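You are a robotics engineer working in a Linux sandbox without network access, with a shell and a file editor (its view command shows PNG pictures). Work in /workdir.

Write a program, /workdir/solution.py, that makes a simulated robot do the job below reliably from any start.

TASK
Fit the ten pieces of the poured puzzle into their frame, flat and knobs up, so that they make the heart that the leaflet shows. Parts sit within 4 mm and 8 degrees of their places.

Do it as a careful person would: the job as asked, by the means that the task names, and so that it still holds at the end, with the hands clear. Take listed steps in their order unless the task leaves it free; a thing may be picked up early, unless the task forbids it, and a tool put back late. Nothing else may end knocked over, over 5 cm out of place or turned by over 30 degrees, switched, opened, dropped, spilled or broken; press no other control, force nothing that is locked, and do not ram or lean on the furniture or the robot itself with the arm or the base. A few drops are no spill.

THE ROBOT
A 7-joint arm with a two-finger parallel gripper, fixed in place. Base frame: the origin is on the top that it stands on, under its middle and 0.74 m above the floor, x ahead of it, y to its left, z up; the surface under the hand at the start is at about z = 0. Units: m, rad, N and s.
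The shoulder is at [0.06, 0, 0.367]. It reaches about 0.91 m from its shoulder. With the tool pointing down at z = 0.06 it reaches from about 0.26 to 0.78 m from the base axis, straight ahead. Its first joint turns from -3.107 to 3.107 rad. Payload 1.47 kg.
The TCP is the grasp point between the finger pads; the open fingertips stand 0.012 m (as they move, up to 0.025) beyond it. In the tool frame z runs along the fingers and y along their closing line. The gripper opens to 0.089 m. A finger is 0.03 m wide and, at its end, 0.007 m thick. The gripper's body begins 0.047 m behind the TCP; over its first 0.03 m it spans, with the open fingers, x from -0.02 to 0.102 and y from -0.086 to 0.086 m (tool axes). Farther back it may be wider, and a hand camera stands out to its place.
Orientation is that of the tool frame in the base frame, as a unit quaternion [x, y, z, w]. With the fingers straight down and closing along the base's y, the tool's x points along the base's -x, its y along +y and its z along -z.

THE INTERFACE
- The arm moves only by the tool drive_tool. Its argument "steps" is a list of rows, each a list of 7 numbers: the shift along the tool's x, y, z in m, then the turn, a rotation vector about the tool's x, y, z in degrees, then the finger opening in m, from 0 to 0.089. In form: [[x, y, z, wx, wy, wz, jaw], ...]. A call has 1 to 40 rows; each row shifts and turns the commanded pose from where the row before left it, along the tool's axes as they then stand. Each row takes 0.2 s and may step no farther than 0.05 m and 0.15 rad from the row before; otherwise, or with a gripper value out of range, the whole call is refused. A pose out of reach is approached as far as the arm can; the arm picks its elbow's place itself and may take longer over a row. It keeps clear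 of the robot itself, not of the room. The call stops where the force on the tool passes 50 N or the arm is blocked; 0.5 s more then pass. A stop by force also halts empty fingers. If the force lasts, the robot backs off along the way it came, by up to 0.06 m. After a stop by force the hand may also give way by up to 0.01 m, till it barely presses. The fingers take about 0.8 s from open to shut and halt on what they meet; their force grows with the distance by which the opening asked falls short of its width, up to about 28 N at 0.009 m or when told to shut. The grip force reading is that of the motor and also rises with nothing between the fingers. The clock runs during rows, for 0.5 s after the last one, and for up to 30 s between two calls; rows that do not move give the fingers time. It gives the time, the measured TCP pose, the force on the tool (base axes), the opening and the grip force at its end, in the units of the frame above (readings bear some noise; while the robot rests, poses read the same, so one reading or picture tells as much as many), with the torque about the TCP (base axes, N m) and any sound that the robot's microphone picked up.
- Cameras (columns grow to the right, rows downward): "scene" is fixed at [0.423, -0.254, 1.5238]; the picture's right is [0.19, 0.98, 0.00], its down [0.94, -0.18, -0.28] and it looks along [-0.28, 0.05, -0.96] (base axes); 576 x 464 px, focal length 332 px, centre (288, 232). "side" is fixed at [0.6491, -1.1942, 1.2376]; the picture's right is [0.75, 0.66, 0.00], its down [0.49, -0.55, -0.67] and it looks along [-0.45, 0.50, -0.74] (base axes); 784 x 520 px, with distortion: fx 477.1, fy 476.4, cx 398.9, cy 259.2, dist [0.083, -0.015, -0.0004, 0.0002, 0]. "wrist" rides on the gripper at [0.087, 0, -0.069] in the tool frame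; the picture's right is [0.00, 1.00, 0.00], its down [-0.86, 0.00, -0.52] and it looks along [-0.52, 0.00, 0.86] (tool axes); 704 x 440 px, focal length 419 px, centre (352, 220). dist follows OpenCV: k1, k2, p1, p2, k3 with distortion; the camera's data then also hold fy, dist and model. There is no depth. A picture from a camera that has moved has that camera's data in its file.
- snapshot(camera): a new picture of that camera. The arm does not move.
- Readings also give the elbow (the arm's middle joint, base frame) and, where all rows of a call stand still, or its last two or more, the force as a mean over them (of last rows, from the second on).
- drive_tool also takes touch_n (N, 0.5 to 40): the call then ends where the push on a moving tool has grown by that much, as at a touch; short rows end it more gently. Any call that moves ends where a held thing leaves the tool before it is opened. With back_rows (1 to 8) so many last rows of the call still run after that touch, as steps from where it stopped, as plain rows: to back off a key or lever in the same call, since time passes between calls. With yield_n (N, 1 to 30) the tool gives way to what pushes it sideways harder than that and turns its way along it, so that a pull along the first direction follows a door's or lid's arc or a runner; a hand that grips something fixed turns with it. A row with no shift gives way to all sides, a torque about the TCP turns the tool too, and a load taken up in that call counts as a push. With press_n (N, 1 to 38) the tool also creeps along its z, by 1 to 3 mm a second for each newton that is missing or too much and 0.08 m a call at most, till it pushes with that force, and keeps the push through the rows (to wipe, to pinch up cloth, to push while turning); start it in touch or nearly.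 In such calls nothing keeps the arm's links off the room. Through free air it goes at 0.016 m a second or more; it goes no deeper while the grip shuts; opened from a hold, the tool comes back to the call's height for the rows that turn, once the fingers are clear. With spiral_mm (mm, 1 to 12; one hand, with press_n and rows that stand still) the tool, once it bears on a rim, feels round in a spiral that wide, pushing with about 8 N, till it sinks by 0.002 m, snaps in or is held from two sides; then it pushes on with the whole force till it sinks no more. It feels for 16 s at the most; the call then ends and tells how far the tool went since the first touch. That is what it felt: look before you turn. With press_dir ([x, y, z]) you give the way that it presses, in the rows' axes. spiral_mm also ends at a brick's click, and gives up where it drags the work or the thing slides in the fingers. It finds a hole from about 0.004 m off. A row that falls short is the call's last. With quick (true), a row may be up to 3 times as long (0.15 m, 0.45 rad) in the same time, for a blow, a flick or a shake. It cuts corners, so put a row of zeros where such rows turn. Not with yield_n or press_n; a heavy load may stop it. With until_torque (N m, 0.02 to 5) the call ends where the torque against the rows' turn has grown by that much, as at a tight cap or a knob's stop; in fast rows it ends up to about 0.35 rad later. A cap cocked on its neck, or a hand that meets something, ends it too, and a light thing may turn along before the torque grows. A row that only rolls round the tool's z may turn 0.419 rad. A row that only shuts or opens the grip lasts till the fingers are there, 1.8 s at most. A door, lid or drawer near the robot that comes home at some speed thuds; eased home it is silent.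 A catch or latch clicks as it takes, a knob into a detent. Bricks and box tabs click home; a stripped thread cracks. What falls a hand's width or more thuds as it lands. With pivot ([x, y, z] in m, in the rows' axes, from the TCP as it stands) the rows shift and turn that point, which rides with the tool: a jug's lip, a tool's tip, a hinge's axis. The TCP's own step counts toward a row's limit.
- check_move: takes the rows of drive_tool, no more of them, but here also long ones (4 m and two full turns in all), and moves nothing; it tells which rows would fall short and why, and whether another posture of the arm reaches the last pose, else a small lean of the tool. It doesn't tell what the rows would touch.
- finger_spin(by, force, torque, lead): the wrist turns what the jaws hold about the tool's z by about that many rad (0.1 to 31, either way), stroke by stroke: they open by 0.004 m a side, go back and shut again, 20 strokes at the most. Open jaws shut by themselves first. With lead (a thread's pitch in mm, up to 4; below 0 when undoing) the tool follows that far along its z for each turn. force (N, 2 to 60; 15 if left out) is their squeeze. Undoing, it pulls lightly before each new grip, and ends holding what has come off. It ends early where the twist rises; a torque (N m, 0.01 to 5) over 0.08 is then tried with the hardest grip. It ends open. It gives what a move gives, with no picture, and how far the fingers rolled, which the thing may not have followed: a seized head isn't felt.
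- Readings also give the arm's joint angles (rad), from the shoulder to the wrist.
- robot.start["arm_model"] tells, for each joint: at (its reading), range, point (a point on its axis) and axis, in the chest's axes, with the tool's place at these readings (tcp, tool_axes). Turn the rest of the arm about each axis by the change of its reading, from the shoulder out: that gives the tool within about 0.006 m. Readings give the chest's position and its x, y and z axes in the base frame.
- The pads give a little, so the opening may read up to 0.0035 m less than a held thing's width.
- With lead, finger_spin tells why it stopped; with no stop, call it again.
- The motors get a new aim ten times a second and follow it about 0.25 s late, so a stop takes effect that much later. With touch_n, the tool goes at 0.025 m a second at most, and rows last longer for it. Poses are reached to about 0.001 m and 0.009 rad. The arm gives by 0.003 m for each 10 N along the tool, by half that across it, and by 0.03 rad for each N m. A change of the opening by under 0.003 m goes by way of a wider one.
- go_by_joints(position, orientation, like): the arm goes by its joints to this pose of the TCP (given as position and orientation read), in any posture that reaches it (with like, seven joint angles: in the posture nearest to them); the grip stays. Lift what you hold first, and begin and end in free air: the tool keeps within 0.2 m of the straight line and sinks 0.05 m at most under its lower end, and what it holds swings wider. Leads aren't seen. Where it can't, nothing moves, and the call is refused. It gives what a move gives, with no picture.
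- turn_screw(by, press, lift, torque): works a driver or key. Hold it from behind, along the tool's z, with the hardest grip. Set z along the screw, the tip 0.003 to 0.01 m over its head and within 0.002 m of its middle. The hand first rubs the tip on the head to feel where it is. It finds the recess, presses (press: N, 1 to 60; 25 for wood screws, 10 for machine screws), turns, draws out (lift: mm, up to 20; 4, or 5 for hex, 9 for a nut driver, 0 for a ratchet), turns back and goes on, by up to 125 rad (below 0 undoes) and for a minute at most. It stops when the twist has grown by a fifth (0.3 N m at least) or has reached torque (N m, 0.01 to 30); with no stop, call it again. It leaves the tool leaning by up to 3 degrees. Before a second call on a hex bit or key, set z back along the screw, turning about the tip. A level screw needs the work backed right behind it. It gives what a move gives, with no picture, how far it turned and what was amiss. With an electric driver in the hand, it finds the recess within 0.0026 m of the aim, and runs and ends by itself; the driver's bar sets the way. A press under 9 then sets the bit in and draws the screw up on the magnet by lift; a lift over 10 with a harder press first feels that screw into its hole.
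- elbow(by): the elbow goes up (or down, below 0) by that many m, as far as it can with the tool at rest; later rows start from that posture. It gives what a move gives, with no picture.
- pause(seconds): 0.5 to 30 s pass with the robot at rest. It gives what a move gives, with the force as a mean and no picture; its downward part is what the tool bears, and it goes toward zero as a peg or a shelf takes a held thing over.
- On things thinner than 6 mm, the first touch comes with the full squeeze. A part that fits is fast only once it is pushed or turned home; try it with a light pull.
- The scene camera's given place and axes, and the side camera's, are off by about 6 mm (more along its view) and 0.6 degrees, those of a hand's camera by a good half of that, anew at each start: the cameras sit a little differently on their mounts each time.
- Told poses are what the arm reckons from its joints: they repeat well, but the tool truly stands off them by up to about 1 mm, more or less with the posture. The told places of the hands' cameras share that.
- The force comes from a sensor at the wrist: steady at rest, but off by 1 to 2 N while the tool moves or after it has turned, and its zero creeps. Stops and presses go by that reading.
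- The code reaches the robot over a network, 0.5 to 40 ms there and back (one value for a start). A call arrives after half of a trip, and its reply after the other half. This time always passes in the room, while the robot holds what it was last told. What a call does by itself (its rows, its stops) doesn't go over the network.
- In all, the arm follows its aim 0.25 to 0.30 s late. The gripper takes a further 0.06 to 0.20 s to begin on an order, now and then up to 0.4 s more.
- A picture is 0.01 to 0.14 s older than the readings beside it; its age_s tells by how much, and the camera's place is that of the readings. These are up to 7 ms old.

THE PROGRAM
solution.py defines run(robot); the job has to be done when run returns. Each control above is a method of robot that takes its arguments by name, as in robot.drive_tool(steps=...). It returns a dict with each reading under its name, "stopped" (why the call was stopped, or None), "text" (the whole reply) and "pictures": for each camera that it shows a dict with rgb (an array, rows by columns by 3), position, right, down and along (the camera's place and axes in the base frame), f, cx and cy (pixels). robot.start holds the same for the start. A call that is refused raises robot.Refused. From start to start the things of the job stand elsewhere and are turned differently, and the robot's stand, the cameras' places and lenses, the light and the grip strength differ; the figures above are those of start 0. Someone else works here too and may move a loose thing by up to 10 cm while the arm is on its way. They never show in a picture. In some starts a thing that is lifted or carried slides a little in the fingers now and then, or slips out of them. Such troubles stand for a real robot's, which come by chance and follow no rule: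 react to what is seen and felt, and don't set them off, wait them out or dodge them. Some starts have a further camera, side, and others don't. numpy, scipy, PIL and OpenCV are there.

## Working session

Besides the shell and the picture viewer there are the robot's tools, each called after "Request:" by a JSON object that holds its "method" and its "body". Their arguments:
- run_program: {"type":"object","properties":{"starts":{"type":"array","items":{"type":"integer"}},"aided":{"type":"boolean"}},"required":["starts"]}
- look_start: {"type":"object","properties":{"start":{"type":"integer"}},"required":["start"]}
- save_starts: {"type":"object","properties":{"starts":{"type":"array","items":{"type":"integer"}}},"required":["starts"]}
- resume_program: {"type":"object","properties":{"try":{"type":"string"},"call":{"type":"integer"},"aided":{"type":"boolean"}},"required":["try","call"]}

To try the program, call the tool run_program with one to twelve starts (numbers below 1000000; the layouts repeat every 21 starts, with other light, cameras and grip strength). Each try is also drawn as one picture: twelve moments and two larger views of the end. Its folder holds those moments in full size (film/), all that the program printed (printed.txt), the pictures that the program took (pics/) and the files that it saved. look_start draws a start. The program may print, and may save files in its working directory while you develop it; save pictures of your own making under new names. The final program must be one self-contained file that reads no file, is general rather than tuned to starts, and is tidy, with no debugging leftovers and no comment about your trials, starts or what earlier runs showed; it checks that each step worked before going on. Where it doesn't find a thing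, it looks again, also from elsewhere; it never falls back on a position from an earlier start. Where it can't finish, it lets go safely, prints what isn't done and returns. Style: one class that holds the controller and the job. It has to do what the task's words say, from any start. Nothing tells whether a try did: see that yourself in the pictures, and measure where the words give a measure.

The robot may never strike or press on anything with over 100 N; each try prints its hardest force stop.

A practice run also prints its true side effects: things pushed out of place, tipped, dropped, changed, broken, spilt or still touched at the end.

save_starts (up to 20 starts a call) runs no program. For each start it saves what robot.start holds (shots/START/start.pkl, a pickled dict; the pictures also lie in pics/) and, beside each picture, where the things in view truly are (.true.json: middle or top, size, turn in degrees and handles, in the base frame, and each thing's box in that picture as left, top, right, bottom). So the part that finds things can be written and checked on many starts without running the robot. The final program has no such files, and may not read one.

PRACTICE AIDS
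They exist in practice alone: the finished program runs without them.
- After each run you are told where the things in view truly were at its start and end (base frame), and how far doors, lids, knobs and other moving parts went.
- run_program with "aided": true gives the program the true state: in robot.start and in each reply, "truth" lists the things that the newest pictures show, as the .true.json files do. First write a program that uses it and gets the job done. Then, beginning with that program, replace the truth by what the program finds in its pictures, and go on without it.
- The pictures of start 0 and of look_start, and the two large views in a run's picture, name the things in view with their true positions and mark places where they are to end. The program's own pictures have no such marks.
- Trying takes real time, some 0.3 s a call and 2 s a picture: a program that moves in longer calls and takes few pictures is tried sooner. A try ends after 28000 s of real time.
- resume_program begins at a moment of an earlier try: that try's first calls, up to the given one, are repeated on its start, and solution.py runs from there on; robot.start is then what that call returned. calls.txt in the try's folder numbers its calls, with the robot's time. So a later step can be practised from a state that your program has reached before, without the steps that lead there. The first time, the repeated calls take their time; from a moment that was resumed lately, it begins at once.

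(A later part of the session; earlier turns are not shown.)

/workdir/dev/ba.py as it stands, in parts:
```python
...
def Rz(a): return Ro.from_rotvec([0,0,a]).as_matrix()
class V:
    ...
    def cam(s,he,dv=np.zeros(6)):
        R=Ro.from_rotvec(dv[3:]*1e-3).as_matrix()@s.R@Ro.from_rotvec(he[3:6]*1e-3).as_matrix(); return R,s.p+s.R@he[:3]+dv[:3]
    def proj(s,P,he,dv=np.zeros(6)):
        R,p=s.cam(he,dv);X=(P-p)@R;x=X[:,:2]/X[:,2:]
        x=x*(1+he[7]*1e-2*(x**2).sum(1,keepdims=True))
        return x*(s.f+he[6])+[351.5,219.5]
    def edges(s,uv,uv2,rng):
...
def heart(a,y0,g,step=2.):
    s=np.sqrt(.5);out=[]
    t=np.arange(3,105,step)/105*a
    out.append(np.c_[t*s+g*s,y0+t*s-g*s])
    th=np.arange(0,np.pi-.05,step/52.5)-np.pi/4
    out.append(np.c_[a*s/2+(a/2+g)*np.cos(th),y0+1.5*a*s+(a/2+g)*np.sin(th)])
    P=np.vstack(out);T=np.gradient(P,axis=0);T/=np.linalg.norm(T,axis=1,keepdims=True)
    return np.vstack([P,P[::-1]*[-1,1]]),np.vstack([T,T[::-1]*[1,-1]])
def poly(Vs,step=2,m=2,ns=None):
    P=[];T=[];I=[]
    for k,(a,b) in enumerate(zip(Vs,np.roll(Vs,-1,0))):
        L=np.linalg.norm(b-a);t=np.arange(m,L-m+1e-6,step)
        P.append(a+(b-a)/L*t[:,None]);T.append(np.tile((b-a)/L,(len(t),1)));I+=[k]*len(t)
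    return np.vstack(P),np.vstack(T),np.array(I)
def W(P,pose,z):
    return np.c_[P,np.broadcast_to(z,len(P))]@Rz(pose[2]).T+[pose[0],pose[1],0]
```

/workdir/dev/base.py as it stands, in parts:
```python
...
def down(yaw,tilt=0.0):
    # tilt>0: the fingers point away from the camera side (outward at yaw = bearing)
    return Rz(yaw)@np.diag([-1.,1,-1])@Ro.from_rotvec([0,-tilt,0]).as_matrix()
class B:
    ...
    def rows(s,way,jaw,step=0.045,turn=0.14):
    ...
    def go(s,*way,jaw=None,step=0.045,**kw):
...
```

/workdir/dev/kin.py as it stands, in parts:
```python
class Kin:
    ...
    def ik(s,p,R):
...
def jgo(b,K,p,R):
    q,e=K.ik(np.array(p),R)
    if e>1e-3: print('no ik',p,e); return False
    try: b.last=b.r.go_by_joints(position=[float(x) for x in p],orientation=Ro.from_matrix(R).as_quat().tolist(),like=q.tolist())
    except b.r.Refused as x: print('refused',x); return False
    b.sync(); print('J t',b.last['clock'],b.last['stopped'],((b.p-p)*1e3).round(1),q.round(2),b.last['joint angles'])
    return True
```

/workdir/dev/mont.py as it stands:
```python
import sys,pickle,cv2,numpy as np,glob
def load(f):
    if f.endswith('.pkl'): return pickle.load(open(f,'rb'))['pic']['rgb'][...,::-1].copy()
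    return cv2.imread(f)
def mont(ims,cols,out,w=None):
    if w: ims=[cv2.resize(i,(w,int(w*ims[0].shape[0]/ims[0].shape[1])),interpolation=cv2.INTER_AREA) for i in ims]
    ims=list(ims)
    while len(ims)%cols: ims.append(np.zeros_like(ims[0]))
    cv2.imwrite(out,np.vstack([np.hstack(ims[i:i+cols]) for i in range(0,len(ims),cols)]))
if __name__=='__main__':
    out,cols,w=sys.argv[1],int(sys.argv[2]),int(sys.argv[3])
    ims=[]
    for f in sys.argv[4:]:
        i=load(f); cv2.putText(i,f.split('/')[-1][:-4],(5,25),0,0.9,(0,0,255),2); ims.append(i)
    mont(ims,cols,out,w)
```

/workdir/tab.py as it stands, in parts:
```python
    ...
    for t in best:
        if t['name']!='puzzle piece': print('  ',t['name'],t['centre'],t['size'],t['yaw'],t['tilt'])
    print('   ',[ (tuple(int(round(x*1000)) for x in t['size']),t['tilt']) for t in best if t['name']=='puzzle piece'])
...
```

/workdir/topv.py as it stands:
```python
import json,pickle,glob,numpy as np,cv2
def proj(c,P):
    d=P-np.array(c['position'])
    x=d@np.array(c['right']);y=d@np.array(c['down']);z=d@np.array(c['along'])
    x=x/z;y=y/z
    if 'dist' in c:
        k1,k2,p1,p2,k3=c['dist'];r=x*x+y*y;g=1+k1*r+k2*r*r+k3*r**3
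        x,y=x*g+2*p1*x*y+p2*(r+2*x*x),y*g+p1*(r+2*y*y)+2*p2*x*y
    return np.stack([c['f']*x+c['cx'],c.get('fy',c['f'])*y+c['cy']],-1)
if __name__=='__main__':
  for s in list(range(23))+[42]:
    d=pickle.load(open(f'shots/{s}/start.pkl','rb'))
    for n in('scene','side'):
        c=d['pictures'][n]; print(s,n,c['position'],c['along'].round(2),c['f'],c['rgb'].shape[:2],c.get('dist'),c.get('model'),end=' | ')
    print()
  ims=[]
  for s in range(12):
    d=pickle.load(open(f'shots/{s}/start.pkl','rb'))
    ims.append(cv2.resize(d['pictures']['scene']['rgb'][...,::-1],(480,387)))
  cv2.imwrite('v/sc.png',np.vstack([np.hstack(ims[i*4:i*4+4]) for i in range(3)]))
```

View /workdir/v/a.png

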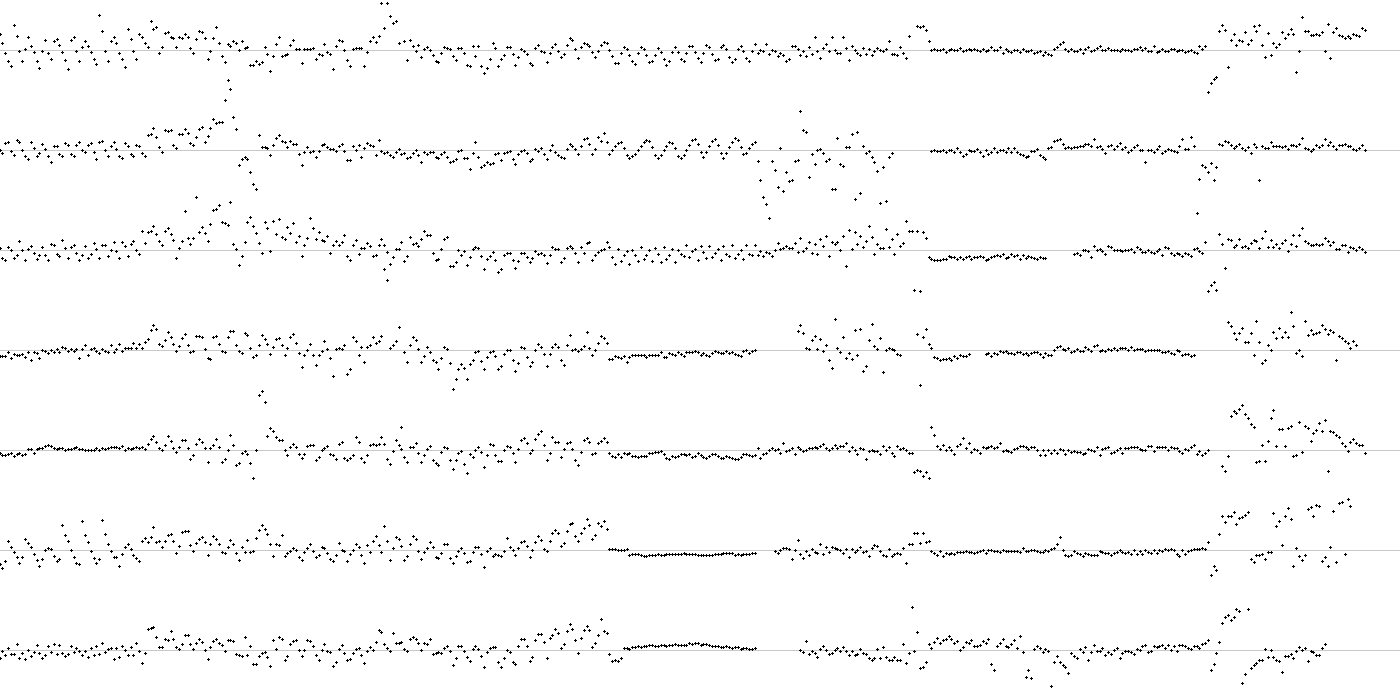

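```bash
cd /workdir; cat > dev/ba2.py <<'E'
exec(open('dev/ba.py').read())
from scipy.sparse import lil_matrix
px=dict(A=(205,175),B=(299,310),C=(288,352),D=(124,436),E=(459,243),F=(399,509),G=(459,509),H=(278,609),I=(459,313),J=(650,148),K=(625.5,331),Q=(625,334),L=(815,361),M=(459,519),N=(598,521),O=(666,587),T=(459,797),U=(459,197))
names=list(px);V0=np.array([((u-459)/4,(440-v)/4) for u,v in px.values()])
# counter-clockwise corners; '~' = along the heart's outline
PCS=['DCBA~','ABEU~','FGEBC','TGFH~','HFCD~','MNQKI','ONMT~','UIKJ~','LQNO~','JKQL~']
S=np.sqrt(.5)
def outline(t,side,g,y0,a=105):
    t=np.asarray(t,float);th=(t-a)/(a/2)-np.pi/4
    x=np.where(t<a,t*S-g*S,a*S/2+(a/2-g)*np.cos(th));y=np.where(t<a,y0+t*S+g*S,y0+1.5*a*S+(a/2-g)*np.sin(th))
    return np.stack([x*side,y],-1)
def tpar(p):
    t=np.arange(0,270,.1);return t[np.linalg.norm(outline(t,1,0,-89.1)-[abs(p[0]),p[1]],axis=1).argmin()]
def samples(k,Vs,g,go,y0):
    s=PCS[k];c=s.rstrip('~');P=[];T=[];I=[]
    prs=list(zip(c,c[1:]))+([] if '~' in s else [(c[-1],c[0])])
    for j,(a,b) in enumerate(prs):
        ia,ib=names.index(a),names.index(b);L0=np.linalg.norm(V0[ia]-V0[ib]);f=np.arange(2.5 if a!='T' else 4,L0-(2.5 if b!='T' else 4),1)/L0
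        d=Vs[ib]-Vs[ia];t=d/np.linalg.norm(d)
        P.append(Vs[ia]+f[:,None]*d+g*np.array([-t[1],t[0]]));T.append(np.tile(t,(len(f),1)));I+=[j]*len(f)
    if '~' in s:
        side=-1 if k<5 else 1;t0,t1=tpar(V0[names.index(c[-1])]),tpar(V0[names.index(c[0])]);sg=np.sign(t1-t0)
        t=np.arange(t0+3*sg,t1-3*sg,sg);p=outline(t,side,go,y0);P.append(p);T.append((outline(t+.01*sg,side,go,y0)-p)/.01);I+=[9]*len(t)
    return np.vstack(P),np.vstack(T),np.array(I)
E
cat > t.py <<'E'
exec(open('dev/ba2.py').read())
allv=[V(f) for f in sorted(glob.glob('runs/005_start13/*.pkl'))]
T=[t for t in pickle.load(open('runs/005_start13/000_frame.pkl','rb'))['truth'] if t['name']=='puzzle piece']
obs=[(i,int(v.name[-5])) for i,v in enumerate(allv) if v.name[-6]=='p']+[(i,-1) for i in range(7)]+[(1,2)]
x13=np.load('dev/he13.npy')
poses=[]
for k,t in enumerate(T):
    P,_,_=samples(k,V0,0,0,-89.1);P=np.vstack([P,[V0[names.index(c)] for c in PCS[k].rstrip('~')]]);c=(P.min(0)+P.max(0))/2;a=np.radians(t['yaw'])
    poses.append([*(np.array(t['centre'][:2])*1e3-Rz(a)[:2,:2]@c),a]);print(k,np.ptp(P,axis=0),t['size'])
nv=len(V0)*2;iP=17+nv;iV=iP+30
x=np.r_[x13[:13],.4,.4,7,26,V0.ravel(),np.ravel(poses),np.zeros(6*len(allv))]
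sv=np.full(V0.shape,.4);sv[V0[:,0]==0,0]=.001
sig=np.r_[3,3,10,6,6,6,1,.3,1e3,1e3,1e3,10,10,5,5,5,5,sv.ravel(),np.full(30,1e3),np.tile([.3,.3,.3,.7,.7,.7],len(allv))];x0=x.copy();x0[:8]=0
RP,RT,_=poly(np.array([[-110,-105],[110,-105],[110,105],[-110,105.]]),4)
def model(x,i,k,near=None):
    if k<0:
        P,Tn=heart(105,x[11],x[12]);P=np.vstack([P,RP]);Tn=np.vstack([Tn,RT]);return W(P,x[8:11],x[16]),W(P+Tn*.1,x[8:11],x[16]),None
    P,Tn,I=samples(k,x[17:iP].reshape(-1,2),x[13],x[14],x[11]);po=x[iP+3*k:iP+3*k+3]
    if near is None:
        A=W(P,po,0);N=W(P+np.c_[Tn[:,1],-Tn[:,0]],po,0)-A;near=((allv[i].cam(x)[1]-A)*N).sum(1)>0
    z=np.where(near,0,x[15]);return W(P,po,z),W(P+Tn*.1,po,z),near
for rng in(8,5,3,2,1.5,1.5):
    ms=[]
    for i,k in obs:
        P,P2,near=model(x,i,k);dv=x[iV+6*i:iV+6*i+6];v=allv[i];ms.append((*v.edges(v.proj(P,x,dv),v.proj(P2,x,dv),rng),near))
    def r1(x,j):
        i,k=obs[j];m=ms[j];return ((allv[i].proj(model(x,i,k,m[3])[0],x,x[iV+6*i:iV+6*i+6])-m[0])*m[1]).sum(1)*m[2]
    Js=[]
    for j,(i,k) in enumerate(obs):
        idx=list(range(17))+list(range(iV+6*i,iV+6*i+6))+([] if k<0 else list(range(iP+3*k,iP+3*k+3))+[17+2*names.index(c)+e for c in PCS[k].rstrip('~') for e in(0,1)])
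        r=r1(x,j);J=np.array([(r1(x+1e-5*(np.arange(len(x))==a),j)-r)/1e-5 for a in idx]).T;Js.append((idx,r,J))
    d=np.zeros(len(x))
    for it in range(15):
        H=np.diag(1/sig**2);gr=(x-x0)/sig**2
        for idx,r,J in Js:
            w=1/(1+((r+J@d[idx])/(rng/5))**2)/1.0**2;H[np.ix_(idx,idx)]+=J.T@(J*w[:,None]);gr[idx]+=J.T@(w*r)
        d=-np.linalg.solve(H,gr)
    x=x+d;print(rng,x[:17])
print('sd',np.sqrt(np.diag(np.linalg.inv(H)))[:17])
print({n:(v.round(2).tolist(),(v-v0).round(2).tolist()) for n,v,v0 in zip(names,x[17:iP].reshape(-1,2),V0)})
for j,(i,k) in enumerate(obs):
    r=r1(x,j)
    if k>=0:
        I=samples(k,V0,0,0,-89)[2];print(i,k,x[iV+6*i:iV+6*i+6].round(1),[(('n' if ms[j][3][I==e].mean()>.5 else 'f')+'%.2f'%np.median(r[(I==e)&(r!=0)])) for e in np.unique(I) if ((I==e)&(r!=0)).any()])
np.save('dev/x13.npy',x)
E
python3 t.py
```

```text
0 [49.623 65.25 ] [0.049, 0.065, 0.024]
1 [63.5   42.268] [0.064, 0.042, 0.024]
2 [42.75 66.5 ] [0.043, 0.066, 0.024]
3 [45.25 72.  ] [0.045, 0.07, 0.024]
4 [68.75 64.25] [0.069, 0.064, 0.024]
5 [41.625 52.   ] [0.041, 0.052, 0.024]
6 [51.75 69.5 ] [0.05, 0.068, 0.024]
7 [47.75  47.519] [0.047, 0.047, 0.024]
8 [54.571 63.25 ] [0.054, 0.063, 0.024]
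9 [48.121 53.25 ] [0.047, 0.054, 0.024]
8 [ -1.338  -0.063   8.563   1.243  -7.119   1.836  -0.242  -0.476 434.863   8.264   0.879 -89.065   0.593   0.585   0.983   7.431  25.361]
5 [ -1.286   0.05    9.225   1.463  -7.452   2.12   -1.127  -0.471 434.87    8.291   0.878 -89.046   0.601   0.67    0.955   7.664  25.303]
3 [ -1.292   0.054   9.091   1.159  -7.549   2.525  -1.178  -0.467 434.87    8.29    0.878 -89.035   0.607   0.614   0.928   7.753  25.496]
2 [ -1.35    0.05    8.617   0.912  -7.374   2.664  -0.797  -0.352 434.875   8.276   0.878 -89.026   0.616   0.518   0.954   7.807  25.678]
1.5 [ -1.381   0.027   8.203   0.659  -7.217   2.587  -0.446  -0.222 434.876   8.266   0.878 -89.02    0.625   0.462   0.904   7.823  25.811]
1.5 [ -1.392   0.035   8.075   0.651  -7.17    2.558  -0.34   -0.179 434.877   8.264   0.878 -89.023   0.627   0.455   0.85    7.82   25.844]
sd [0.164 0.13  0.563 0.669 0.871 2.098 0.711 0.246 0.137 0.139 0.002 0.036 0.029 0.065 0.112 0.107 0.389]
{'A': ([-63.95, 65.93], [-0.45, -0.32]), 'B': ([-39.76, 32.03], [0.24, -0.47]), 'C': ([-44.61, 21.21], [-1.86, -0.79]), 'D': ([-83.63, 0.78], [0.12, -0.22]), 'E': ([0.0, 49.06], [0.0, -0.19]), 'F': ([-15.59, -18.65], [-0.59, -1.4]), 'G': ([-0.0, -17.07], [-0.0, 0.18]), 'H': ([-45.18, -42.33], [0.07, -0.08]), 'I': ([-0.0, 31.38], [-0.0, -0.37]), 'J': ([47.9, 72.98], [0.15, -0.02]), 'K': ([41.43, 26.56], [-0.2, -0.69]), 'Q': ([41.54, 26.29], [0.04, -0.21]), 'L': ([88.85, 18.82], [-0.15, -0.93]), 'M': ([0.0, -19.66], [0.0, 0.09]), 'N': ([34.49, -21.0], [-0.26, -0.75]), 'O': ([51.31, -37.21], [-0.44, -0.46]), 'T': ([0.0, -89.25], [0.0, 0.0]), 'U': ([0.0, 60.75], [0.0, 0.0])}
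13 0 [ 0.  -0.   0.1  0.   0.   0. ] ['f-0.07', 'f0.23', 'f-0.19', 'f-0.05']
14 1 [-0.1 -0.2  0.  -0.2  0.1 -0. ] ['f0.04', 'f-0.03', 'f-0.07', 'f-0.02']
15 1 [ 0.  -0.  -0.1 -0.  -0.  -0. ] ['f0.01', 'f0.08', 'f-0.16', 'n0.10']
16 1 [ 0.1  0.1  0.   0.1 -0.1  0. ] ['n-0.13', 'f-0.04', 'f0.04', 'f-0.17']
17 1 [ 0.1 -0.  -0.1 -0.1 -0.   0. ] ['f0.15', 'f0.05', 'n0.17', 'n0.04']
18 1 [-0.1  0.1 -0.2  0.2  0.2 -0. ] ['n0.05', 'n-0.01', 'f0.79', 'f0.10']
19 3 [-0.4 -0.6 -0.  -0.6  0.3  0. ] ['f-0.03', 'f0.02', 'f0.09', 'f0.25']
20 3 [-0.1  0.2 -0.   0.2  0.  -0.1] ['f-0.01', 'f0.53', 'n0.03', 'n-0.06']
21 3 [ 0.1  0.   0.   0.  -0.1  0.1] ['f-0.01', 'f0.56', 'f-0.05', 'n0.01']
22 3 [ 0.2  0.3  0.1  0.3 -0.1 -0.2] ['f0.01', 'n0.56', 'n-0.04', 'f-0.03']
23 3 [ 0.1  0.   0.2  0.  -0.2 -0. ] ['n-0.03', 'f0.89', 'f-0.06', 'f-0.08']
24 4 [ 0.   0.2  0.1  0.1  0.  -0. ] ['f0.11', 'f-0.19', 'n0.06', 'n-0.29']
25 4 [ 0.2  0.6  0.2  0.4 -0.3  0.2] ['n-0.12', 'f-0.00', 'f-0.19', 'n-0.75']
26 4 [-0.3 -0.2 -0.  -0.2  0.2  0.2] ['f0.08', 'n-1.35', 'n0.05', 'f-0.06']
27 4 [ 0.1 -0.5  0.  -0.4 -0.1 -0.3] ['n0.01', 'n-1.41', 'f-0.02', 'f-0.01']
28 5 [ 0.1 -0.1 -0.1 -0.1 -0.1  0. ] ['f-0.01', 'f0.14', 'f0.08', 'f0.18']
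29 5 [-0.  0. -0.  0.  0.  0.] ['f-0.02', 'f-0.03', 'n0.00', 'f0.02']
30 5 [-0.1 -0.1 -0.  -0.   0.1 -0.1] ['f-0.04', 'f0.02', 'f-0.06', 'n0.04']
31 5 [ 0.   0.1 -0.1  0.  -0.  -0.1] ['f0.13', 'n-0.04', 'f0.08', 'f-0.01']
32 5 [-0.   0.  -0.1 -0.1  0.1  0. ] ['n0.10', 'f-0.10', 'f0.14', 'n-0.09']
33 6 [-0.1 -0.   0.1 -0.   0.1 -0.1] ['f-0.25', 'f0.11', 'f-0.05', 'f-0.09']
34 6 [ 0.  -0.2  0.1 -0.2  0.1  0.1] ['n-0.16', 'n0.03', 'f-0.06', 'n-0.10']
35 6 [ 0.1  0.1 -0.3  0.2 -0.   0. ] ['f0.13', 'n0.01', 'n-0.22', 'f0.10']
36 6 [ 0.1 -0.1 -0.1 -0.2 -0.1 -0. ] ['f0.00', 'f0.03', 'f0.04', 'n0.01']
37 6 [-0.1  0.2  0.   0.1  0.1  0.2] ['f0.03', 'f-0.11', 'n-0.04', 'f-0.09']
38 7 [-0.1 -0.  -0.  -0.   0.1 -0. ] ['f-0.10', 'f0.03', 'f-0.01', 'f0.04']
39 7 [-0.   0.3 -0.1  0.2 -0.  -0. ] ['f0.25', 'f0.06', 'n0.16', 'f-0.02']
40 7 [ 0.1 -0.1 -0.1  0.  -0.1  0.1] ['f0.01', 'f0.07', 'f-0.21', 'n0.10']
41 7 [-0.  -0.1 -0.  -0.1  0.  -0. ] ['f-0.16', 'n0.02', 'f-0.07', 'f0.08']
42 7 [ 0.  -0.1 -0.1 -0.   0.  -0.1] ['n-0.05', 'f0.23', 'f-0.01', 'n0.28']
43 8 [-0.8 -0.2  0.  -0.3  1.5 -0. ] ['f-0.51', 'f0.05', 'f0.22', 'f0.28']
44 8 [ 0.3  0.   0.2 -0.  -0.2  0.1] ['f-0.05', 'f-0.01', 'f-0.44', 'n-0.14']
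45 8 [ 0.2 -0.1  0.  -0.1 -0.2 -0. ] ['n0.05', 'f0.04', 'f0.02', 'f0.03']
46 8 [ 0.1  0.3 -0.   0.3 -0.1 -0.1] ['f0.05', 'n0.04', 'n0.00', 'f0.05']
47 8 [ 0.3 -0.1  0.1 -0.  -0.2 -0.1] ['n0.04', 'n-0.03', 'f-0.05', 'f-0.02']
48 9 [-0.1 -0.3 -0.  -0.2  0.1  0. ] ['f-0.50', 'f0.00', 'f0.00']
49 9 [ 0.3  0.  -0.2 -0.  -0.3 -0.1] ['n0.06', 'n-0.02', 'f0.07']
50 9 [-0.1  0.  -0.2  0.1  0.  -0. ] ['f0.04', 'n0.16', 'n0.10']
51 9 [ 0.1  0.1 -0.1 -0.  -0.  -0. ] ['n0.02', 'f0.03', 'f0.05']
52 9 [-0.1  0.2 -0.   0.1  0.1  0.1] ['f-0.08', 'f-0.03', 'n-0.11']
1 2 [-0.  -0.2 -0.2 -0.5 -0.4  0.1] ['n-0.34', 'n-0.01', 'f-1.47', 'f-0.82', 'f0.00']
```

```bash
cd /workdir; cat > t.py <<'E'
from topv import *
import sys; sys.path.insert(0,'dev')
from mont import mont
ims=[]
for s,n in((0,'scene'),(3,'scene'),(1,'side'),(7,'side'),(10,'side'),(4,'side'),(20,'side'),(18,'side'),(11,'side'),(6,'side')):
    d=pickle.load(open(f'shots/{s}/start.pkl','rb'));c=d['pictures'][n]
    u=proj(c,np.array([0.05,0,.12]));k=c['f']/np.linalg.norm(c['position']-[0,0,.1]);z=380/(k*.55)
    M=np.array([[z,0,190-z*(u[0]-.5)],[0,z,190-z*(u[1]-.5)]]);im=cv2.warpAffine(c['rgb'][...,::-1].copy(),M,(380,380),flags=cv2.INTER_CUBIC)
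    for zz in (0.1,):
        P=np.array([[-.13,-.11,zz],[.13,-.11,zz],[.13,.11,zz],[-.13,.11,zz]]);q=(proj(c,P)-u)*z+190
        cv2.polylines(im,[q.round().astype(np.int32)],True,(0,0,255),1);cv2.circle(im,tuple(q[1].astype(int)),3,(0,255,0),-1)
    ims.append(im)
mont(ims,5,'v/a.png')
for s in range(21):
    th=sum([json.load(open(f))['things'] for f in glob.glob(f'shots/{s}/pics/*.true.json')],[])
    P={tuple(t['centre'][:2]) for t in th if t['name']=='puzzle piece'}
    print(s,[(p,round(float(np.hypot(p[0]-.06,p[1])),3)) for p in P if not .24<np.hypot(p[0]-.06,p[1])<.715])
E
python3 t.py
```

```text
0 [((0.202, 0.169), 0.221)]
1 [((0.187, 0.186), 0.225)]
2 [((0.719, 0.395), 0.768)]
3 [((0.276, 0.063), 0.225), ((0.219, -0.136), 0.209), ((0.24, 0.136), 0.226), ((0.204, 0.006), 0.144)]
4 [((0.173, 0.135), 0.176), ((0.632, 0.443), 0.723)]
5 [((0.742, 0.402), 0.792), ((0.658, 0.408), 0.724)]
6 [((0.669, 0.381), 0.718), ((0.797, 0.107), 0.745)]
7 [((0.233, 0.143), 0.224), ((0.172, 0.054), 0.124)]
8 [((0.225, 0.085), 0.186)]
9 [((0.749, 0.403), 0.798)]
10 [((0.174, 0.055), 0.127), ((0.199, 0.161), 0.213)]
11 [((0.051, -0.176), 0.176), ((0.168, -0.019), 0.11)]
12 [((0.175, 0.149), 0.188), ((0.707, 0.383), 0.752)]
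13 [((0.772, -0.119), 0.722), ((0.26, 0.126), 0.236), ((0.241, -0.058), 0.19)]
14 [((0.766, -0.204), 0.735), ((0.185, -0.06), 0.139)]
15 [((0.247, 0.091), 0.208), ((0.736, 0.37), 0.771), ((0.165, 0.12), 0.159)]
16 [((0.283, 0.03), 0.225), ((0.211, 0.144), 0.209), ((0.203, -0.016), 0.144), ((0.742, -0.292), 0.742), ((0.284, -0.078), 0.237)]
17 [((0.25, 0.026), 0.192), ((0.141, -0.177), 0.195), ((0.042, -0.197), 0.198), ((0.462, -0.629), 0.746)]
18 [((0.766, -0.36), 0.792), ((0.809, -0.23), 0.784)]
19 [((0.685, 0.377), 0.73), ((0.766, 0.37), 0.797)]
20 [((0.686, 0.439), 0.765), ((0.228, 0.134), 0.215)]
```

View /workdir/v/a.png

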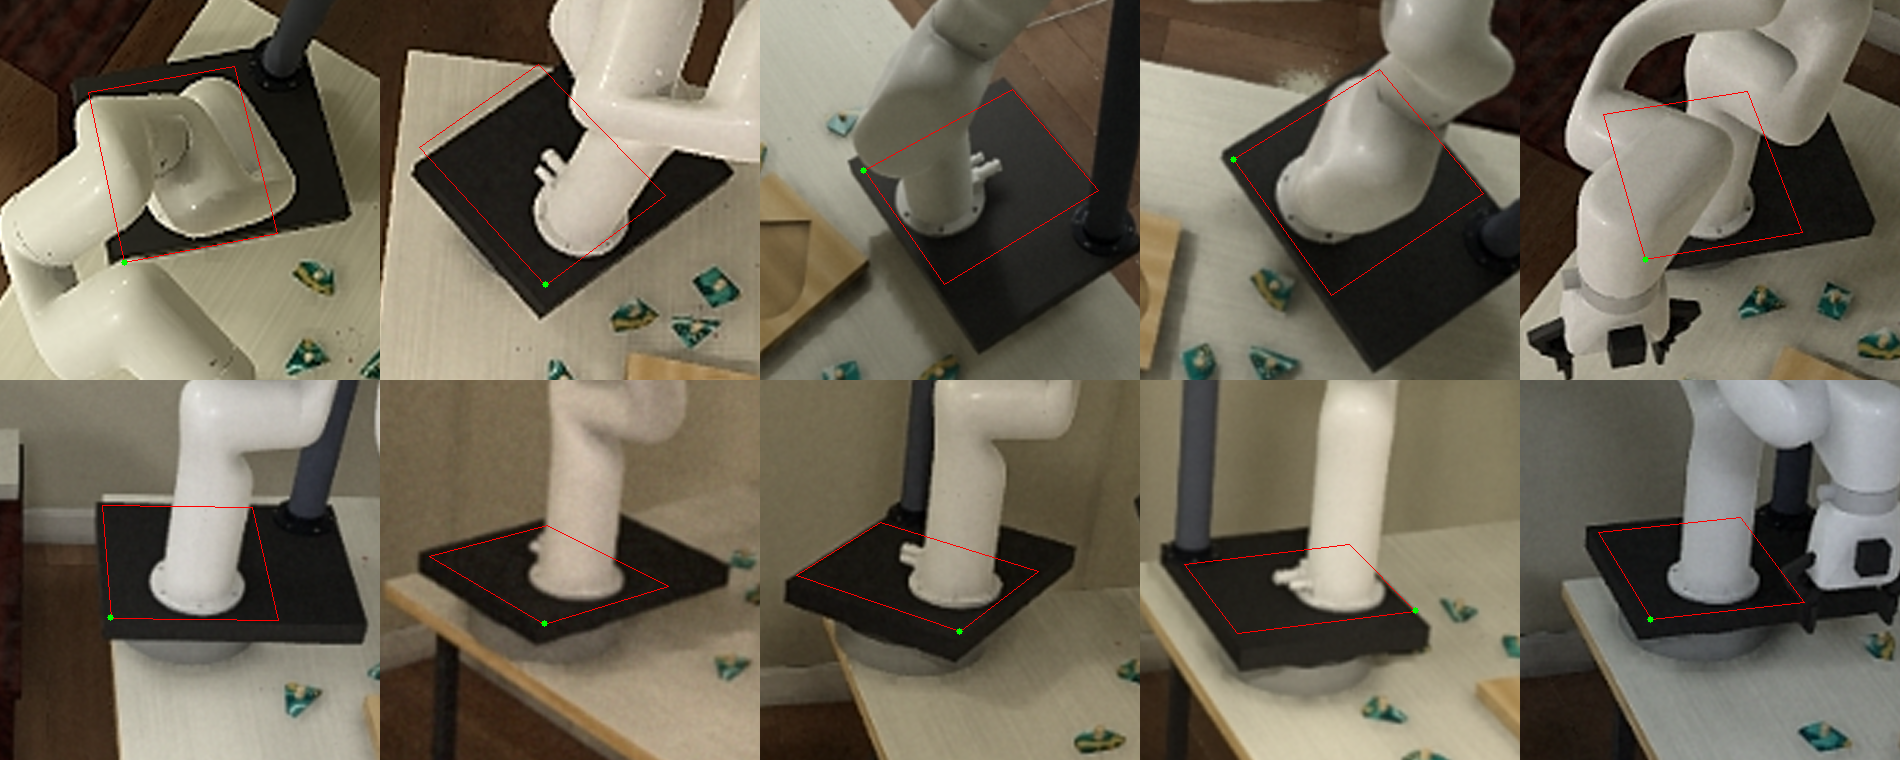

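```bash
cd /workdir; cat > t.py <<'E'
exec(open('dev/ba2.py').read())
x=np.load('dev/x13.npy');nv=len(V0)*2;iP=17+nv;Vs=x[17:iP].reshape(-1,2)
kn=np.array([((u-459)/4,(440-v)/4) for u,v in [(188,309),(332,213),(394,373),(396,628),(265,478),(534,417),(534,621),(554,236),(694,444),(714,267)]])
out=[]
for k in range(10):
    P,T,I=samples(k,Vs,0,0,x[11]);c=PCS[k].rstrip('~')
    Q=np.vstack([[Vs[names.index(a)] for a in c],P[I==9]]).astype(np.float32);m=cv2.moments(Q);ce=np.array([m['m10'],m['m01']])/m['m00']
    po=x[iP+3*k:iP+3*k+3];print(k,ce,kn[k]-ce,m['m00'])
    out.append([*(W(ce[None],po,0)[0,:2]/1e3).round(5).tolist(),round(float(po[2]),4),*(W(ce[None],x[8:11],0)[0,:2]/1e3).round(5).tolist()])
open('dev/p13.py','w').write(f'PP={out}\nFY={float(x[10])}\n')
E
python3 t.py; cat dev/base.py dev/kin.py dev/p13.py > solution.py; cat >> solution.py <<'E'
def run(robot):
    b=B(robot);K=Kin(robot.start)
    def snap(n):
        r=robot.pause(seconds=0.5); print('  pause',((np.array(r['position'])-b.p)*1e3).round(1),r['contact_force'],r['opening'],r['gripper_force'])
        x=robot.snapshot(camera='wrist'); d={k:v for k,v in r.items() if k!='pictures'}; d['pic']=dict(x['pictures']['wrist'])
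        pickle.dump(d,open(f'{b.n:03d}_{n}.pkl','wb')); b.n+=1
    def show(r): print('   ',{k:v for k,v in r.items() if k not in('text','truth','pictures','chest position','chest axes','elbow','joint angles',"joints allow a turn about the tool's z of")})
    jgo(b,K,np.array([.45,-.1,0.25]),down(2.5))
    b.go(([.45,-.15,.1],b.R),jaw=0.03)
    print('zero moves')
    for i in range(3): b.go((b.p,b.R))
    print('0.3mm moves')
    for i in range(5): b.go((b.p+[.0003,0,0],b.R))
    for i in range(5): b.go((b.p+[-.0003,0.0003,0],b.R))
    print('3mm down')
    for i in range(5): b.go((b.p+[0,0,-.003],b.R))
    print('up')
    for i in range(3): b.go((b.p+[0,0,.003],b.R))
    for k in (6,3,4):
        x,y,a,X,Y=PP[k];yp=np.arctan2(y,x-.06)+np.pi;R=down(yp);print('PIECE',k)
        b.go((b.p+[0,0,.04],b.R),jaw=0.03);jgo(b,K,np.array([x,y,.11]),R)
        b.go(([x,y,.07],R));snap('pre')
        b.go(([x,y,.042],R))
        r=b.go(([x,y,.028],R),touch_n=3,step=.002);show(r)
        b.go(([x,y,b.p[2]+.002],R));snap('down')
        r=b.go((b.p,b.R),jaw=0.0);show(r);snap('grip')
        r=b.go((b.p+[0,0,.07],b.R));show(r);snap('lift')
        R=down(yp+FY-a);jgo(b,K,np.array([X,Y,.12]),R)
        b.go(([X,Y,.066],R));snap('hover')
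        r=b.go(([X,Y,.045],R),touch_n=3,step=.002);show(r);snap('in')
        r=b.go((b.p,b.R),jaw=0.02);show(r)
        b.go((b.p+[0,0,.04],b.R));snap('after')
    jgo(b,K,np.array([.35,0,0.2]),down(np.pi))
    for P in([.168,-.019,.03],[.165,.12,.03],[.051,-.176,.03],[.141,-.177,.03],[.204,.006,.03],[.25,.026,.034]):
        be=np.arctan2(P[1],P[0]-.06)
        for ya in {0 if P[1]>-.1 else -1.57,round(be,2)}:
          for ti in(0,10,20,25,30,40):
            R=down(ya+np.pi,np.radians(ti));u=Rz(ya)@[1,0,0];P=np.array(P)
            r=robot.check_move(steps=b.rows([(P+u*.15+[0,0,.1],R),(P+u*.02+[0,0,.04],R),(P,R)],0.03,10,10));print(P,ya,ti,K.ik(P,R)[0].round(2),r['text'][:150])
E
```

```text
0 [-67.85   32.473] [0.1   0.277] 1978.8169919932848
1 [-31.325  56.418] [-0.425  0.332] 1747.592892543804
2 [-16.906  15.366] [0.656 1.384] 1982.3814775379706
3 [-15.786 -47.572] [0.036 0.572] 1820.1801887795573
4 [-49.204 -10.123] [0.704 0.623] 2302.5365320283786
5 [18.887  5.118] [-0.137  0.632] 1885.6053383012222
6 [ 18.697 -45.724] [0.053 0.474] 2060.4782211673914
7 [24.079 50.678] [-0.329  0.322] 1882.0395218770855
8 [58.905 -1.51 ] [-0.155  0.51 ] 2240.2386704953597
9 [64.172 42.928] [-0.422  0.322] 1769.7876169821538
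```

Request:
{"method": "run_program", "body": {"starts": [13], "aided": true}}

```text
start 13: the program ran to its end; ended at 107 s after 177 calls; force stops 0; side effects: none; picture: runs/006_start13/film.png
truly, at the start (base frame, m): puzzle frame middle [0.435, 0.009, 0.013], turned 51.0 degrees; puzzle piece middle [0.772, -0.119, 0.012], turned -127.0 degrees; puzzle piece middle [0.559, -0.356, 0.012], turned -140.0 degrees; puzzle piece middle [0.241, -0.058, 0.012], turned 47.0 degrees; puzzle piece middle [0.331, 0.178, 0.012], turned -145.0 degrees; puzzle piece middle [0.26, 0.126, 0.012], turned -145.0 degrees; puzzle piece middle [0.276, 0.326, 0.012], turned -29.0 degrees; puzzle piece middle [0.64, -0.136, 0.012], turned -46.0 degrees; puzzle piece middle [0.447, -0.296, 0.012], turned -29.0 degrees; puzzle piece middle [0.219, 0.257, 0.012], turned 93.0 degrees; puzzle piece middle [0.669, -0.235, 0.012], turned 113.0 degrees; puzzle leaflet middle [0.643, 0.195, 0.133], turned -44.0 degrees
truly, at the end (base frame, m): puzzle frame middle [0.435, 0.009, 0.013], turned 51.0 degrees; puzzle piece middle [0.772, -0.119, 0.012], turned -127.0 degrees; puzzle piece middle [0.559, -0.356, 0.012], turned -140.0 degrees; puzzle piece middle [0.241, -0.058, 0.012], turned 47.0 degrees; puzzle piece middle [0.463, -0.043, 0.032], turned 50.0 degrees; puzzle piece middle [0.413, -0.037, 0.032], turned 51.0 degrees; puzzle piece middle [0.276, 0.326, 0.012], turned -29.0 degrees; puzzle piece middle [0.494, -0.006, 0.032], turned 51.0 degrees; puzzle piece middle [0.447, -0.296, 0.012], turned -29.0 degrees; puzzle piece middle [0.219, 0.257, 0.012], turned 93.0 degrees; puzzle piece middle [0.669, -0.235, 0.012], turned 113.0 degrees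; puzzle leaflet middle [0.643, 0.195, 0.133], turned -44.0 degrees
2] every row is in reach
[ 0.141 -0.177  0.03 ] -1.57 25 [-1.21  0.33  0.    2.8   0.35  0.45  0.01] every row is in reach
[ 0.141 -0.177  0.03 ] -1.57 30 [-1.25  0.37  0.    2.73  0.3   0.56  0.03] every row is in reach
[ 0.141 -0.177  0.03 ] -1.57 40 [-1.29  0.48  0.    2.58  0.25  0.78  0.03] every row is in reach
[0.204 0.006 0.03 ] 0 0 [ 0.04  0.4   0.    3.16 -0.   -0.49  0.04] every row is in reach
[0.204 0.006 0.03 ] 0 10 [ 0.02  0.26  0.    3.14 -0.04 -0.08  0.05] every row is in reach
[0.204 0.006 0.03 ] 0 20 [ 0.05  0.25  0.    3.02  0.08  0.22 -0.03] every row is in reach
[0.204 0.006 0.03 ] 0 25 [ 0.04  0.28  0.    2.95  0.05  0.35 -0.01] every row is in reach
[0.204 0.006 0.03 ] 0 30 [ 0.03  0.32  0.    2.87  0.03  0.47 -0.  ] every row is in reach
[0.204 0.006 0.03 ] 0 40 [ 0.02  0.43  0.    2.72  0.02  0.69 -0.  ] every row is in reach
[0.204 0.006 0.03 ] 0.04 0 [ 0.04  0.4   0.    3.16 -0.   -0.49  0.  ] every row is in reach
[0.204 0.006 0.03 ] 0.04 10 [ 0.04  0.26  0.    3.14 -0.   -0.08  0.  ] every row is in reach
[0.204 0.006 0.03 ] 0.04 20 [ 0.04  0.25  0.    3.02  0.    0.22 -0.  ] every row is in reach
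[0.204 0.006 0.03 ] 0.04 25 [ 0.04  0.28  0.    2.95  0.    0.35 -0.  ] every row is in reach
[0.204 0.006 0.03 ] 0.04 30 [0.04 0.32 0.   2.87 0.   0.47 0.  ] every row is in reach
[0.204 0.006 0.03 ] 0.04 40 [0.04 0.43 0.   2.72 0.   0.69 0.  ] every row is in reach
[0.25  0.026 0.034] 0 0 [ 0.14  0.3   0.    3.12 -0.   -0.28  0.14] every row is in reach
[0.25  0.026 0.034] 0 10 [ 0.29  0.25  0.    2.98  0.6   0.09 -0.31] every row is in reach
[0.25  0.026 0.034] 0 20 [ 0.13  0.27  0.    2.88  0.13  0.34 -0.  ] every row is in reach
[0.25  0.026 0.034] 0 25 [0.11 0.31 0.   2.8  0.11 0.46 0.01] every row is in reach
[0.25  0.026 0.034] 0 30 [0.1  0.36 0.   2.73 0.09 0.58 0.01] every row is in reach
[0.25  0.026 0.034] 0 40 [0.09 0.47 0.   2.57 0.08 0.8  0.01] every row is in reach
[0.25  0.026 0.034] 0.14 0 [ 0.14  0.3   0.    3.12 -0.   -0.28 -0.  ] every row is in reach
[0.25  0.026 0.034] 0.14 10 [ 0.11  0.24  0.    3.01 -0.08  0.06  0.05] every row is in reach
[0.25  0.026 0.034] 0.14 20 [ 0.14  0.27  0.    2.88 -0.    0.34  0.  ] every row is in reach
[0.25  0.026 0.034] 0.14 25 [ 0.14  0.31  0.    2.8  -0.    0.47 -0.  ] every row is in reach
[0.25  0.026 0.034] 0.14 30 [ 0.14  0.36  0.    2.72 -0.    0.58 -0.  ] every row is in reach
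[0.25  0.026 0.034] 0.14 40 [ 0.14  0.47  0.    2.57 -0.    0.8  -0.  ] every row is in reach
```

```bash
cd /workdir; grep -v "^\[" runs/006_start13/printed.txt | sed -E 's/ \[[-0-9., ]*\]$//' | cut -c1-330 | head -62; grep "^\[" runs/006_start13/printed.txt | grep -v "in reach" | cut -c1-190;  python3 dev/mont.py v/b.png 3 640 runs/006_start13/00[0-6]*.pkl runs/006_start13/018*.pkl runs/006_start13/020*.pkl
```

```text
J t 3.9 None [-0.5 -0.3 -0.4] [-0.25 -0.12  0.    2.41 -0.    0.85  0.39]
t 5.3 err mm [1.2 1.4 0.8] deg [ 0.29 -0.22  0.11]
zero moves
t 6.1 err mm [0.4 1.  0.3] deg [ 0.29 -0.22  0.  ]
t 6.9 err mm [0.5 1.  0.4] deg [ 0.18 -0.18  0.  ]
t 7.7 err mm [0.5 0.9 0.4] deg [ 0.18 -0.18  0.  ]
0.3mm moves
t 8.5 err mm [0.2 1.  0.4] deg [ 0.18 -0.18  0.  ]
t 9.3 err mm [0.9 1.  0.3] deg [ 0.18 -0.18  0.  ]
t 10.1 err mm [0.5 1.  0.3] deg [ 0.29 -0.22  0.  ]
t 10.8 err mm [0.2 0.9 0.3] deg [ 0.18 -0.18  0.  ]
t 11.6 err mm [-0.1  0.9  0.3] deg [ 0.18 -0.18  0.  ]
t 12.4 err mm [0.2 0.6 0.3] deg [ 0.18 -0.18  0.  ]
t 13.2 err mm [0.5 0.3 0.3] deg [ 0.18 -0.18  0.  ]
t 14.0 err mm [0.6 1.3 0.4] deg [ 0.18 -0.18  0.  ]
t 14.8 err mm [0.9 0.9 0.4] deg [ 0.18 -0.18  0.  ]
t 15.6 err mm [1.2 0.6 0.4] deg [ 0.18 -0.18  0.  ]
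3mm down
t 16.3 err mm [0.1 1.5 0.1] deg [ 0.29 -0.22  0.  ]
t 17.1 err mm [0.7 0.6 0.2] deg [ 0.29 -0.22  0.  ]
t 17.9 err mm [1.4 0.9 0.3] deg [ 0.18 -0.18  0.  ]
t 18.7 err mm [ 0.   0.7 -0.3] deg [ 0.29 -0.22  0.  ]
t 19.5 err mm [1.  0.8 0.1] deg [ 0.29 -0.22  0.  ]
up
t 20.3 err mm [1.4 1.  0.5] deg [ 0.18 -0.18  0.  ]
t 21.1 err mm [0.8 1.1 0.6] deg [ 0.18 -0.18  0.  ]
t 21.9 err mm [0.3 1.  0.5] deg [ 0.29 -0.22  0.  ]
PIECE 6
t 22.8 err mm [0.4 0.6 0.9] deg [ 0.18 -0.18  0.  ]
J t 24.6 None [0.1 0.4 0.4] [-0.21  0.7   0.    1.69 -0.    0.74  0.  ]
t 26.2 err mm [ 0.8 -0.2  0.3] deg [ 0.01  0.11 -0.07]
  pause [ 0.7 -0.2  0.2] [-0.5, 0.7, 2.0] 0.0296 0.1
t 28.2 err mm [ 0.6 -0.7  0.4] deg [ 0.13  0.1  -0.07]
STOP stopped in row 7: the force on the tool changed by as much as was asked; the commanded pose now lies on the row's line, as far along as the tool got
    {'stopped': "stopped in row 7: the force on the tool changed by as much as was asked; the commanded pose now lies on the row's line, as far along as the tool got", 'clock': 30.1, 'position': [0.6417, -0.1254, 0.0333], 'orientation': [0.994, -0.106, -0.001, -0.001], 'contact_force': [-0.1, -0.1, 0.2], 'ft_torque': [0.01, -0.0
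t 31.7 err mm [-0.1  0.5 -1.4] deg [ 0.13  0.1  -0.07]
  pause [ 0.   0.5 -1.1] [-0.1, -0.2, 0.1] 0.0296 0.0
t 34.0 err mm [-1.   0.3 -1.3] deg [ 0.01  0.11 -0.07]
    {'stopped': None, 'clock': 34.0, 'position': [0.6403, -0.1243, 0.034], 'orientation': [0.994, -0.106, -0.001, 0.0], 'contact_force': [-0.1, -0.2, -0.1], 'mean force': [-0.11, -0.12, 0.05], 'ft_torque': [0.03, -0.01, 0.0], 'opening': 0.012, 'gripper_force': 27.8}
  pause [-1.   0.4 -1.3] [0.0, 0.0, 0.1] 0.012 28.2
t 36.0 err mm [-0.9  1.  -1.1] deg [-0.02 -0.23  0.04]
    {'stopped': None, 'clock': 36.0, 'position': [0.6404, -0.1236, 0.1042], 'orientation': [0.994, -0.105, 0.002, 0.0], 'contact_force': [0.1, 0.7, -0.4], 'ft_torque': [-0.1, 0.03, 0.0], 'opening': 0.012, 'gripper_force': 27.7}
  pause [-0.5  0.8 -1.1] [-0.3, 0.4, 0.0] 0.012 28.3
J t 39.6 None [ 0.  -0.1 -0.1] [-0.02  0.25  0.    2.43 -0.    0.47 -1.49]
t 40.5 err mm [ 0.4  0.3 -0.1] deg [-0.08 -0.08  0.31]
  pause [0.  0.4 0.1] [-0.2, -0.5, -0.6] 0.012 28.2
STOP stopped in row 8: the force on the tool changed by as much as was asked; the commanded pose now lies on the row's line, as far along as the tool got
    {'stopped': "stopped in row 8: the force on the tool changed by as much as was asked; the commanded pose now lies on the row's line, as far along as the tool got", 'clock': 43.9, 'position': [0.4821, -0.006, 0.0541], 'orientation': [0.739, 0.674, 0.0, 0.001], 'contact_force': [-0.1, 0.1, 0.2], 'ft_torque': [-0.02, -0.01, 0.0
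  pause [-0.1  0.   0. ] [-0.1, -0.1, -0.2] 0.012 28.3
t 45.9 err mm [-0.1  0.   0. ] deg [0. 0. 0.]
    {'stopped': None, 'clock': 45.9, 'position': [0.482, -0.006, 0.0541], 'orientation': [0.739, 0.674, 0.0, 0.001], 'contact_force': [-0.2, 0.3, -0.2], 'mean force': [-0.12, 0.13, -0.18], 'ft_torque': [-0.03, -0.04, 0.0], 'opening': 0.0195, 'gripper_force': 0.2}
t 46.7 err mm [-0.6 -0.2 -0.5] deg [0. 0. 0.]
  pause [ 0.1 -0.3 -0.1] [-0.1, 0.4, 0.0] 0.0195 0.1
PIECE 3
t 49.1 err mm [ 0.1 -0.7  0.1] deg [0.33 0.15 0.  ]
J t 51.6 None [-0.3 -0.3 -0.5] [ 0.56  0.03  0.    2.8  -0.    0.32 -0.  ]
t 52.4 err mm [0.  0.4 0.4] deg [ 0.19  0.17 -0.3 ]
  pause [-0.4  0.5  0.4] [-0.4, 0.4, 0.4] 0.0296 0.0
t 54.2 err mm [0.5 0.4 0.8] deg [ 0.3   0.21 -0.3 ]
STOP stopped in row 7: the force on the tool changed by as much as was asked; the commanded pose now lies on the row's line, as far along as the tool got
    {'stopped': "stopped in row 7: the force on the tool changed by as much as was asked; the commanded pose now lies on the row's line, as far along as the tool got", 'clock': 56.2, 'position': [0.3291, 0.1698, 0.0332], 'orientation': [0.961, 0.275, -0.001, -0.002], 'contact_force': [0.2, 0.0, 0.4], 'ft_torque': [-0.06, 0.0, 0.
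t 57.0 err mm [-0.8 -0.3  0.1] deg [ 0.3   0.21 -0.19]
[ 0.168 -0.019  0.03 ] 0 0 [-0.17  0.48  0.    3.16 -0.   -0.66 -0.17] would fall short: row 2, 3 (row 2: joint 4 at its end (1 is at the shoulder); short by 0.039 m and 0.0 rad; no clear po
[ 0.168 -0.019  0.03 ] 0 10 [-0.09  0.27  0.    3.16  0.08 -0.2  -0.16] would fall short: row 3 (row 3: the arm would meet the robot's body; short by 0.032 m and 0.0 rad; no clear posture re
[ 0.168 -0.019  0.03 ] -0.17 0 [-0.17  0.48  0.    3.16 -0.   -0.66 -0.  ] would fall short: row 2, 3 (row 2: joint 4 at its end (1 is at the shoulder); short by 0.036 m and 0.0 rad; no clea
[ 0.168 -0.019  0.03 ] -0.17 10 [-0.17  0.27  0.    3.16  0.   -0.19 -0.  ] would fall short: row 3 (row 3: the arm would meet the robot's body; short by 0.029 m and 0.0 rad; no clear postur
[0.165 0.12  0.03 ] 0.85 0 [ 0.85  0.37  0.    3.16 -0.   -0.43  0.  ] would fall short: row 3 (row 3: the arm would meet the robot's body; short by 0.043 m and 0.0 rad; no clear posture rea
[0.165 0.12  0.03 ] 0.85 10 [ 0.85  0.25  0.    3.1  -0.   -0.04  0.  ] would fall short: row 3 (row 3: the arm would meet the robot's body; short by 0.039 m and 0.0 rad; no clear posture re
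[0.165 0.12  0.03 ] 0.85 20 [ 0.85  0.26  0.    2.97  0.    0.26 -0.  ] would fall short: row 3 (row 3: the arm would meet the robot's body; short by 0.038 m and 0.0 rad; no clear posture re
[0.165 0.12  0.03 ] 0.85 25 [ 0.85  0.3   0.    2.9   0.    0.38 -0.  ] would fall short: row 3 (row 3: the arm would meet the robot's body; short by 0.035 m and 0.0 rad; no clear posture re
[0.165 0.12  0.03 ] 0.85 30 [0.85 0.34 0.   2.82 0.   0.5  0.  ] would fall short: row 3 (row 3: the arm would meet the robot's body; short by 0.029 m and 0.0 rad; no clear posture reaches t
[0.165 0.12  0.03 ] 0.85 40 [0.85 0.45 0.   2.67 0.   0.72 0.  ] would fall short: row 3 (row 3: the arm would meet the robot's body; short by 0.015 m and 0.0 rad; no clear posture reaches t
```

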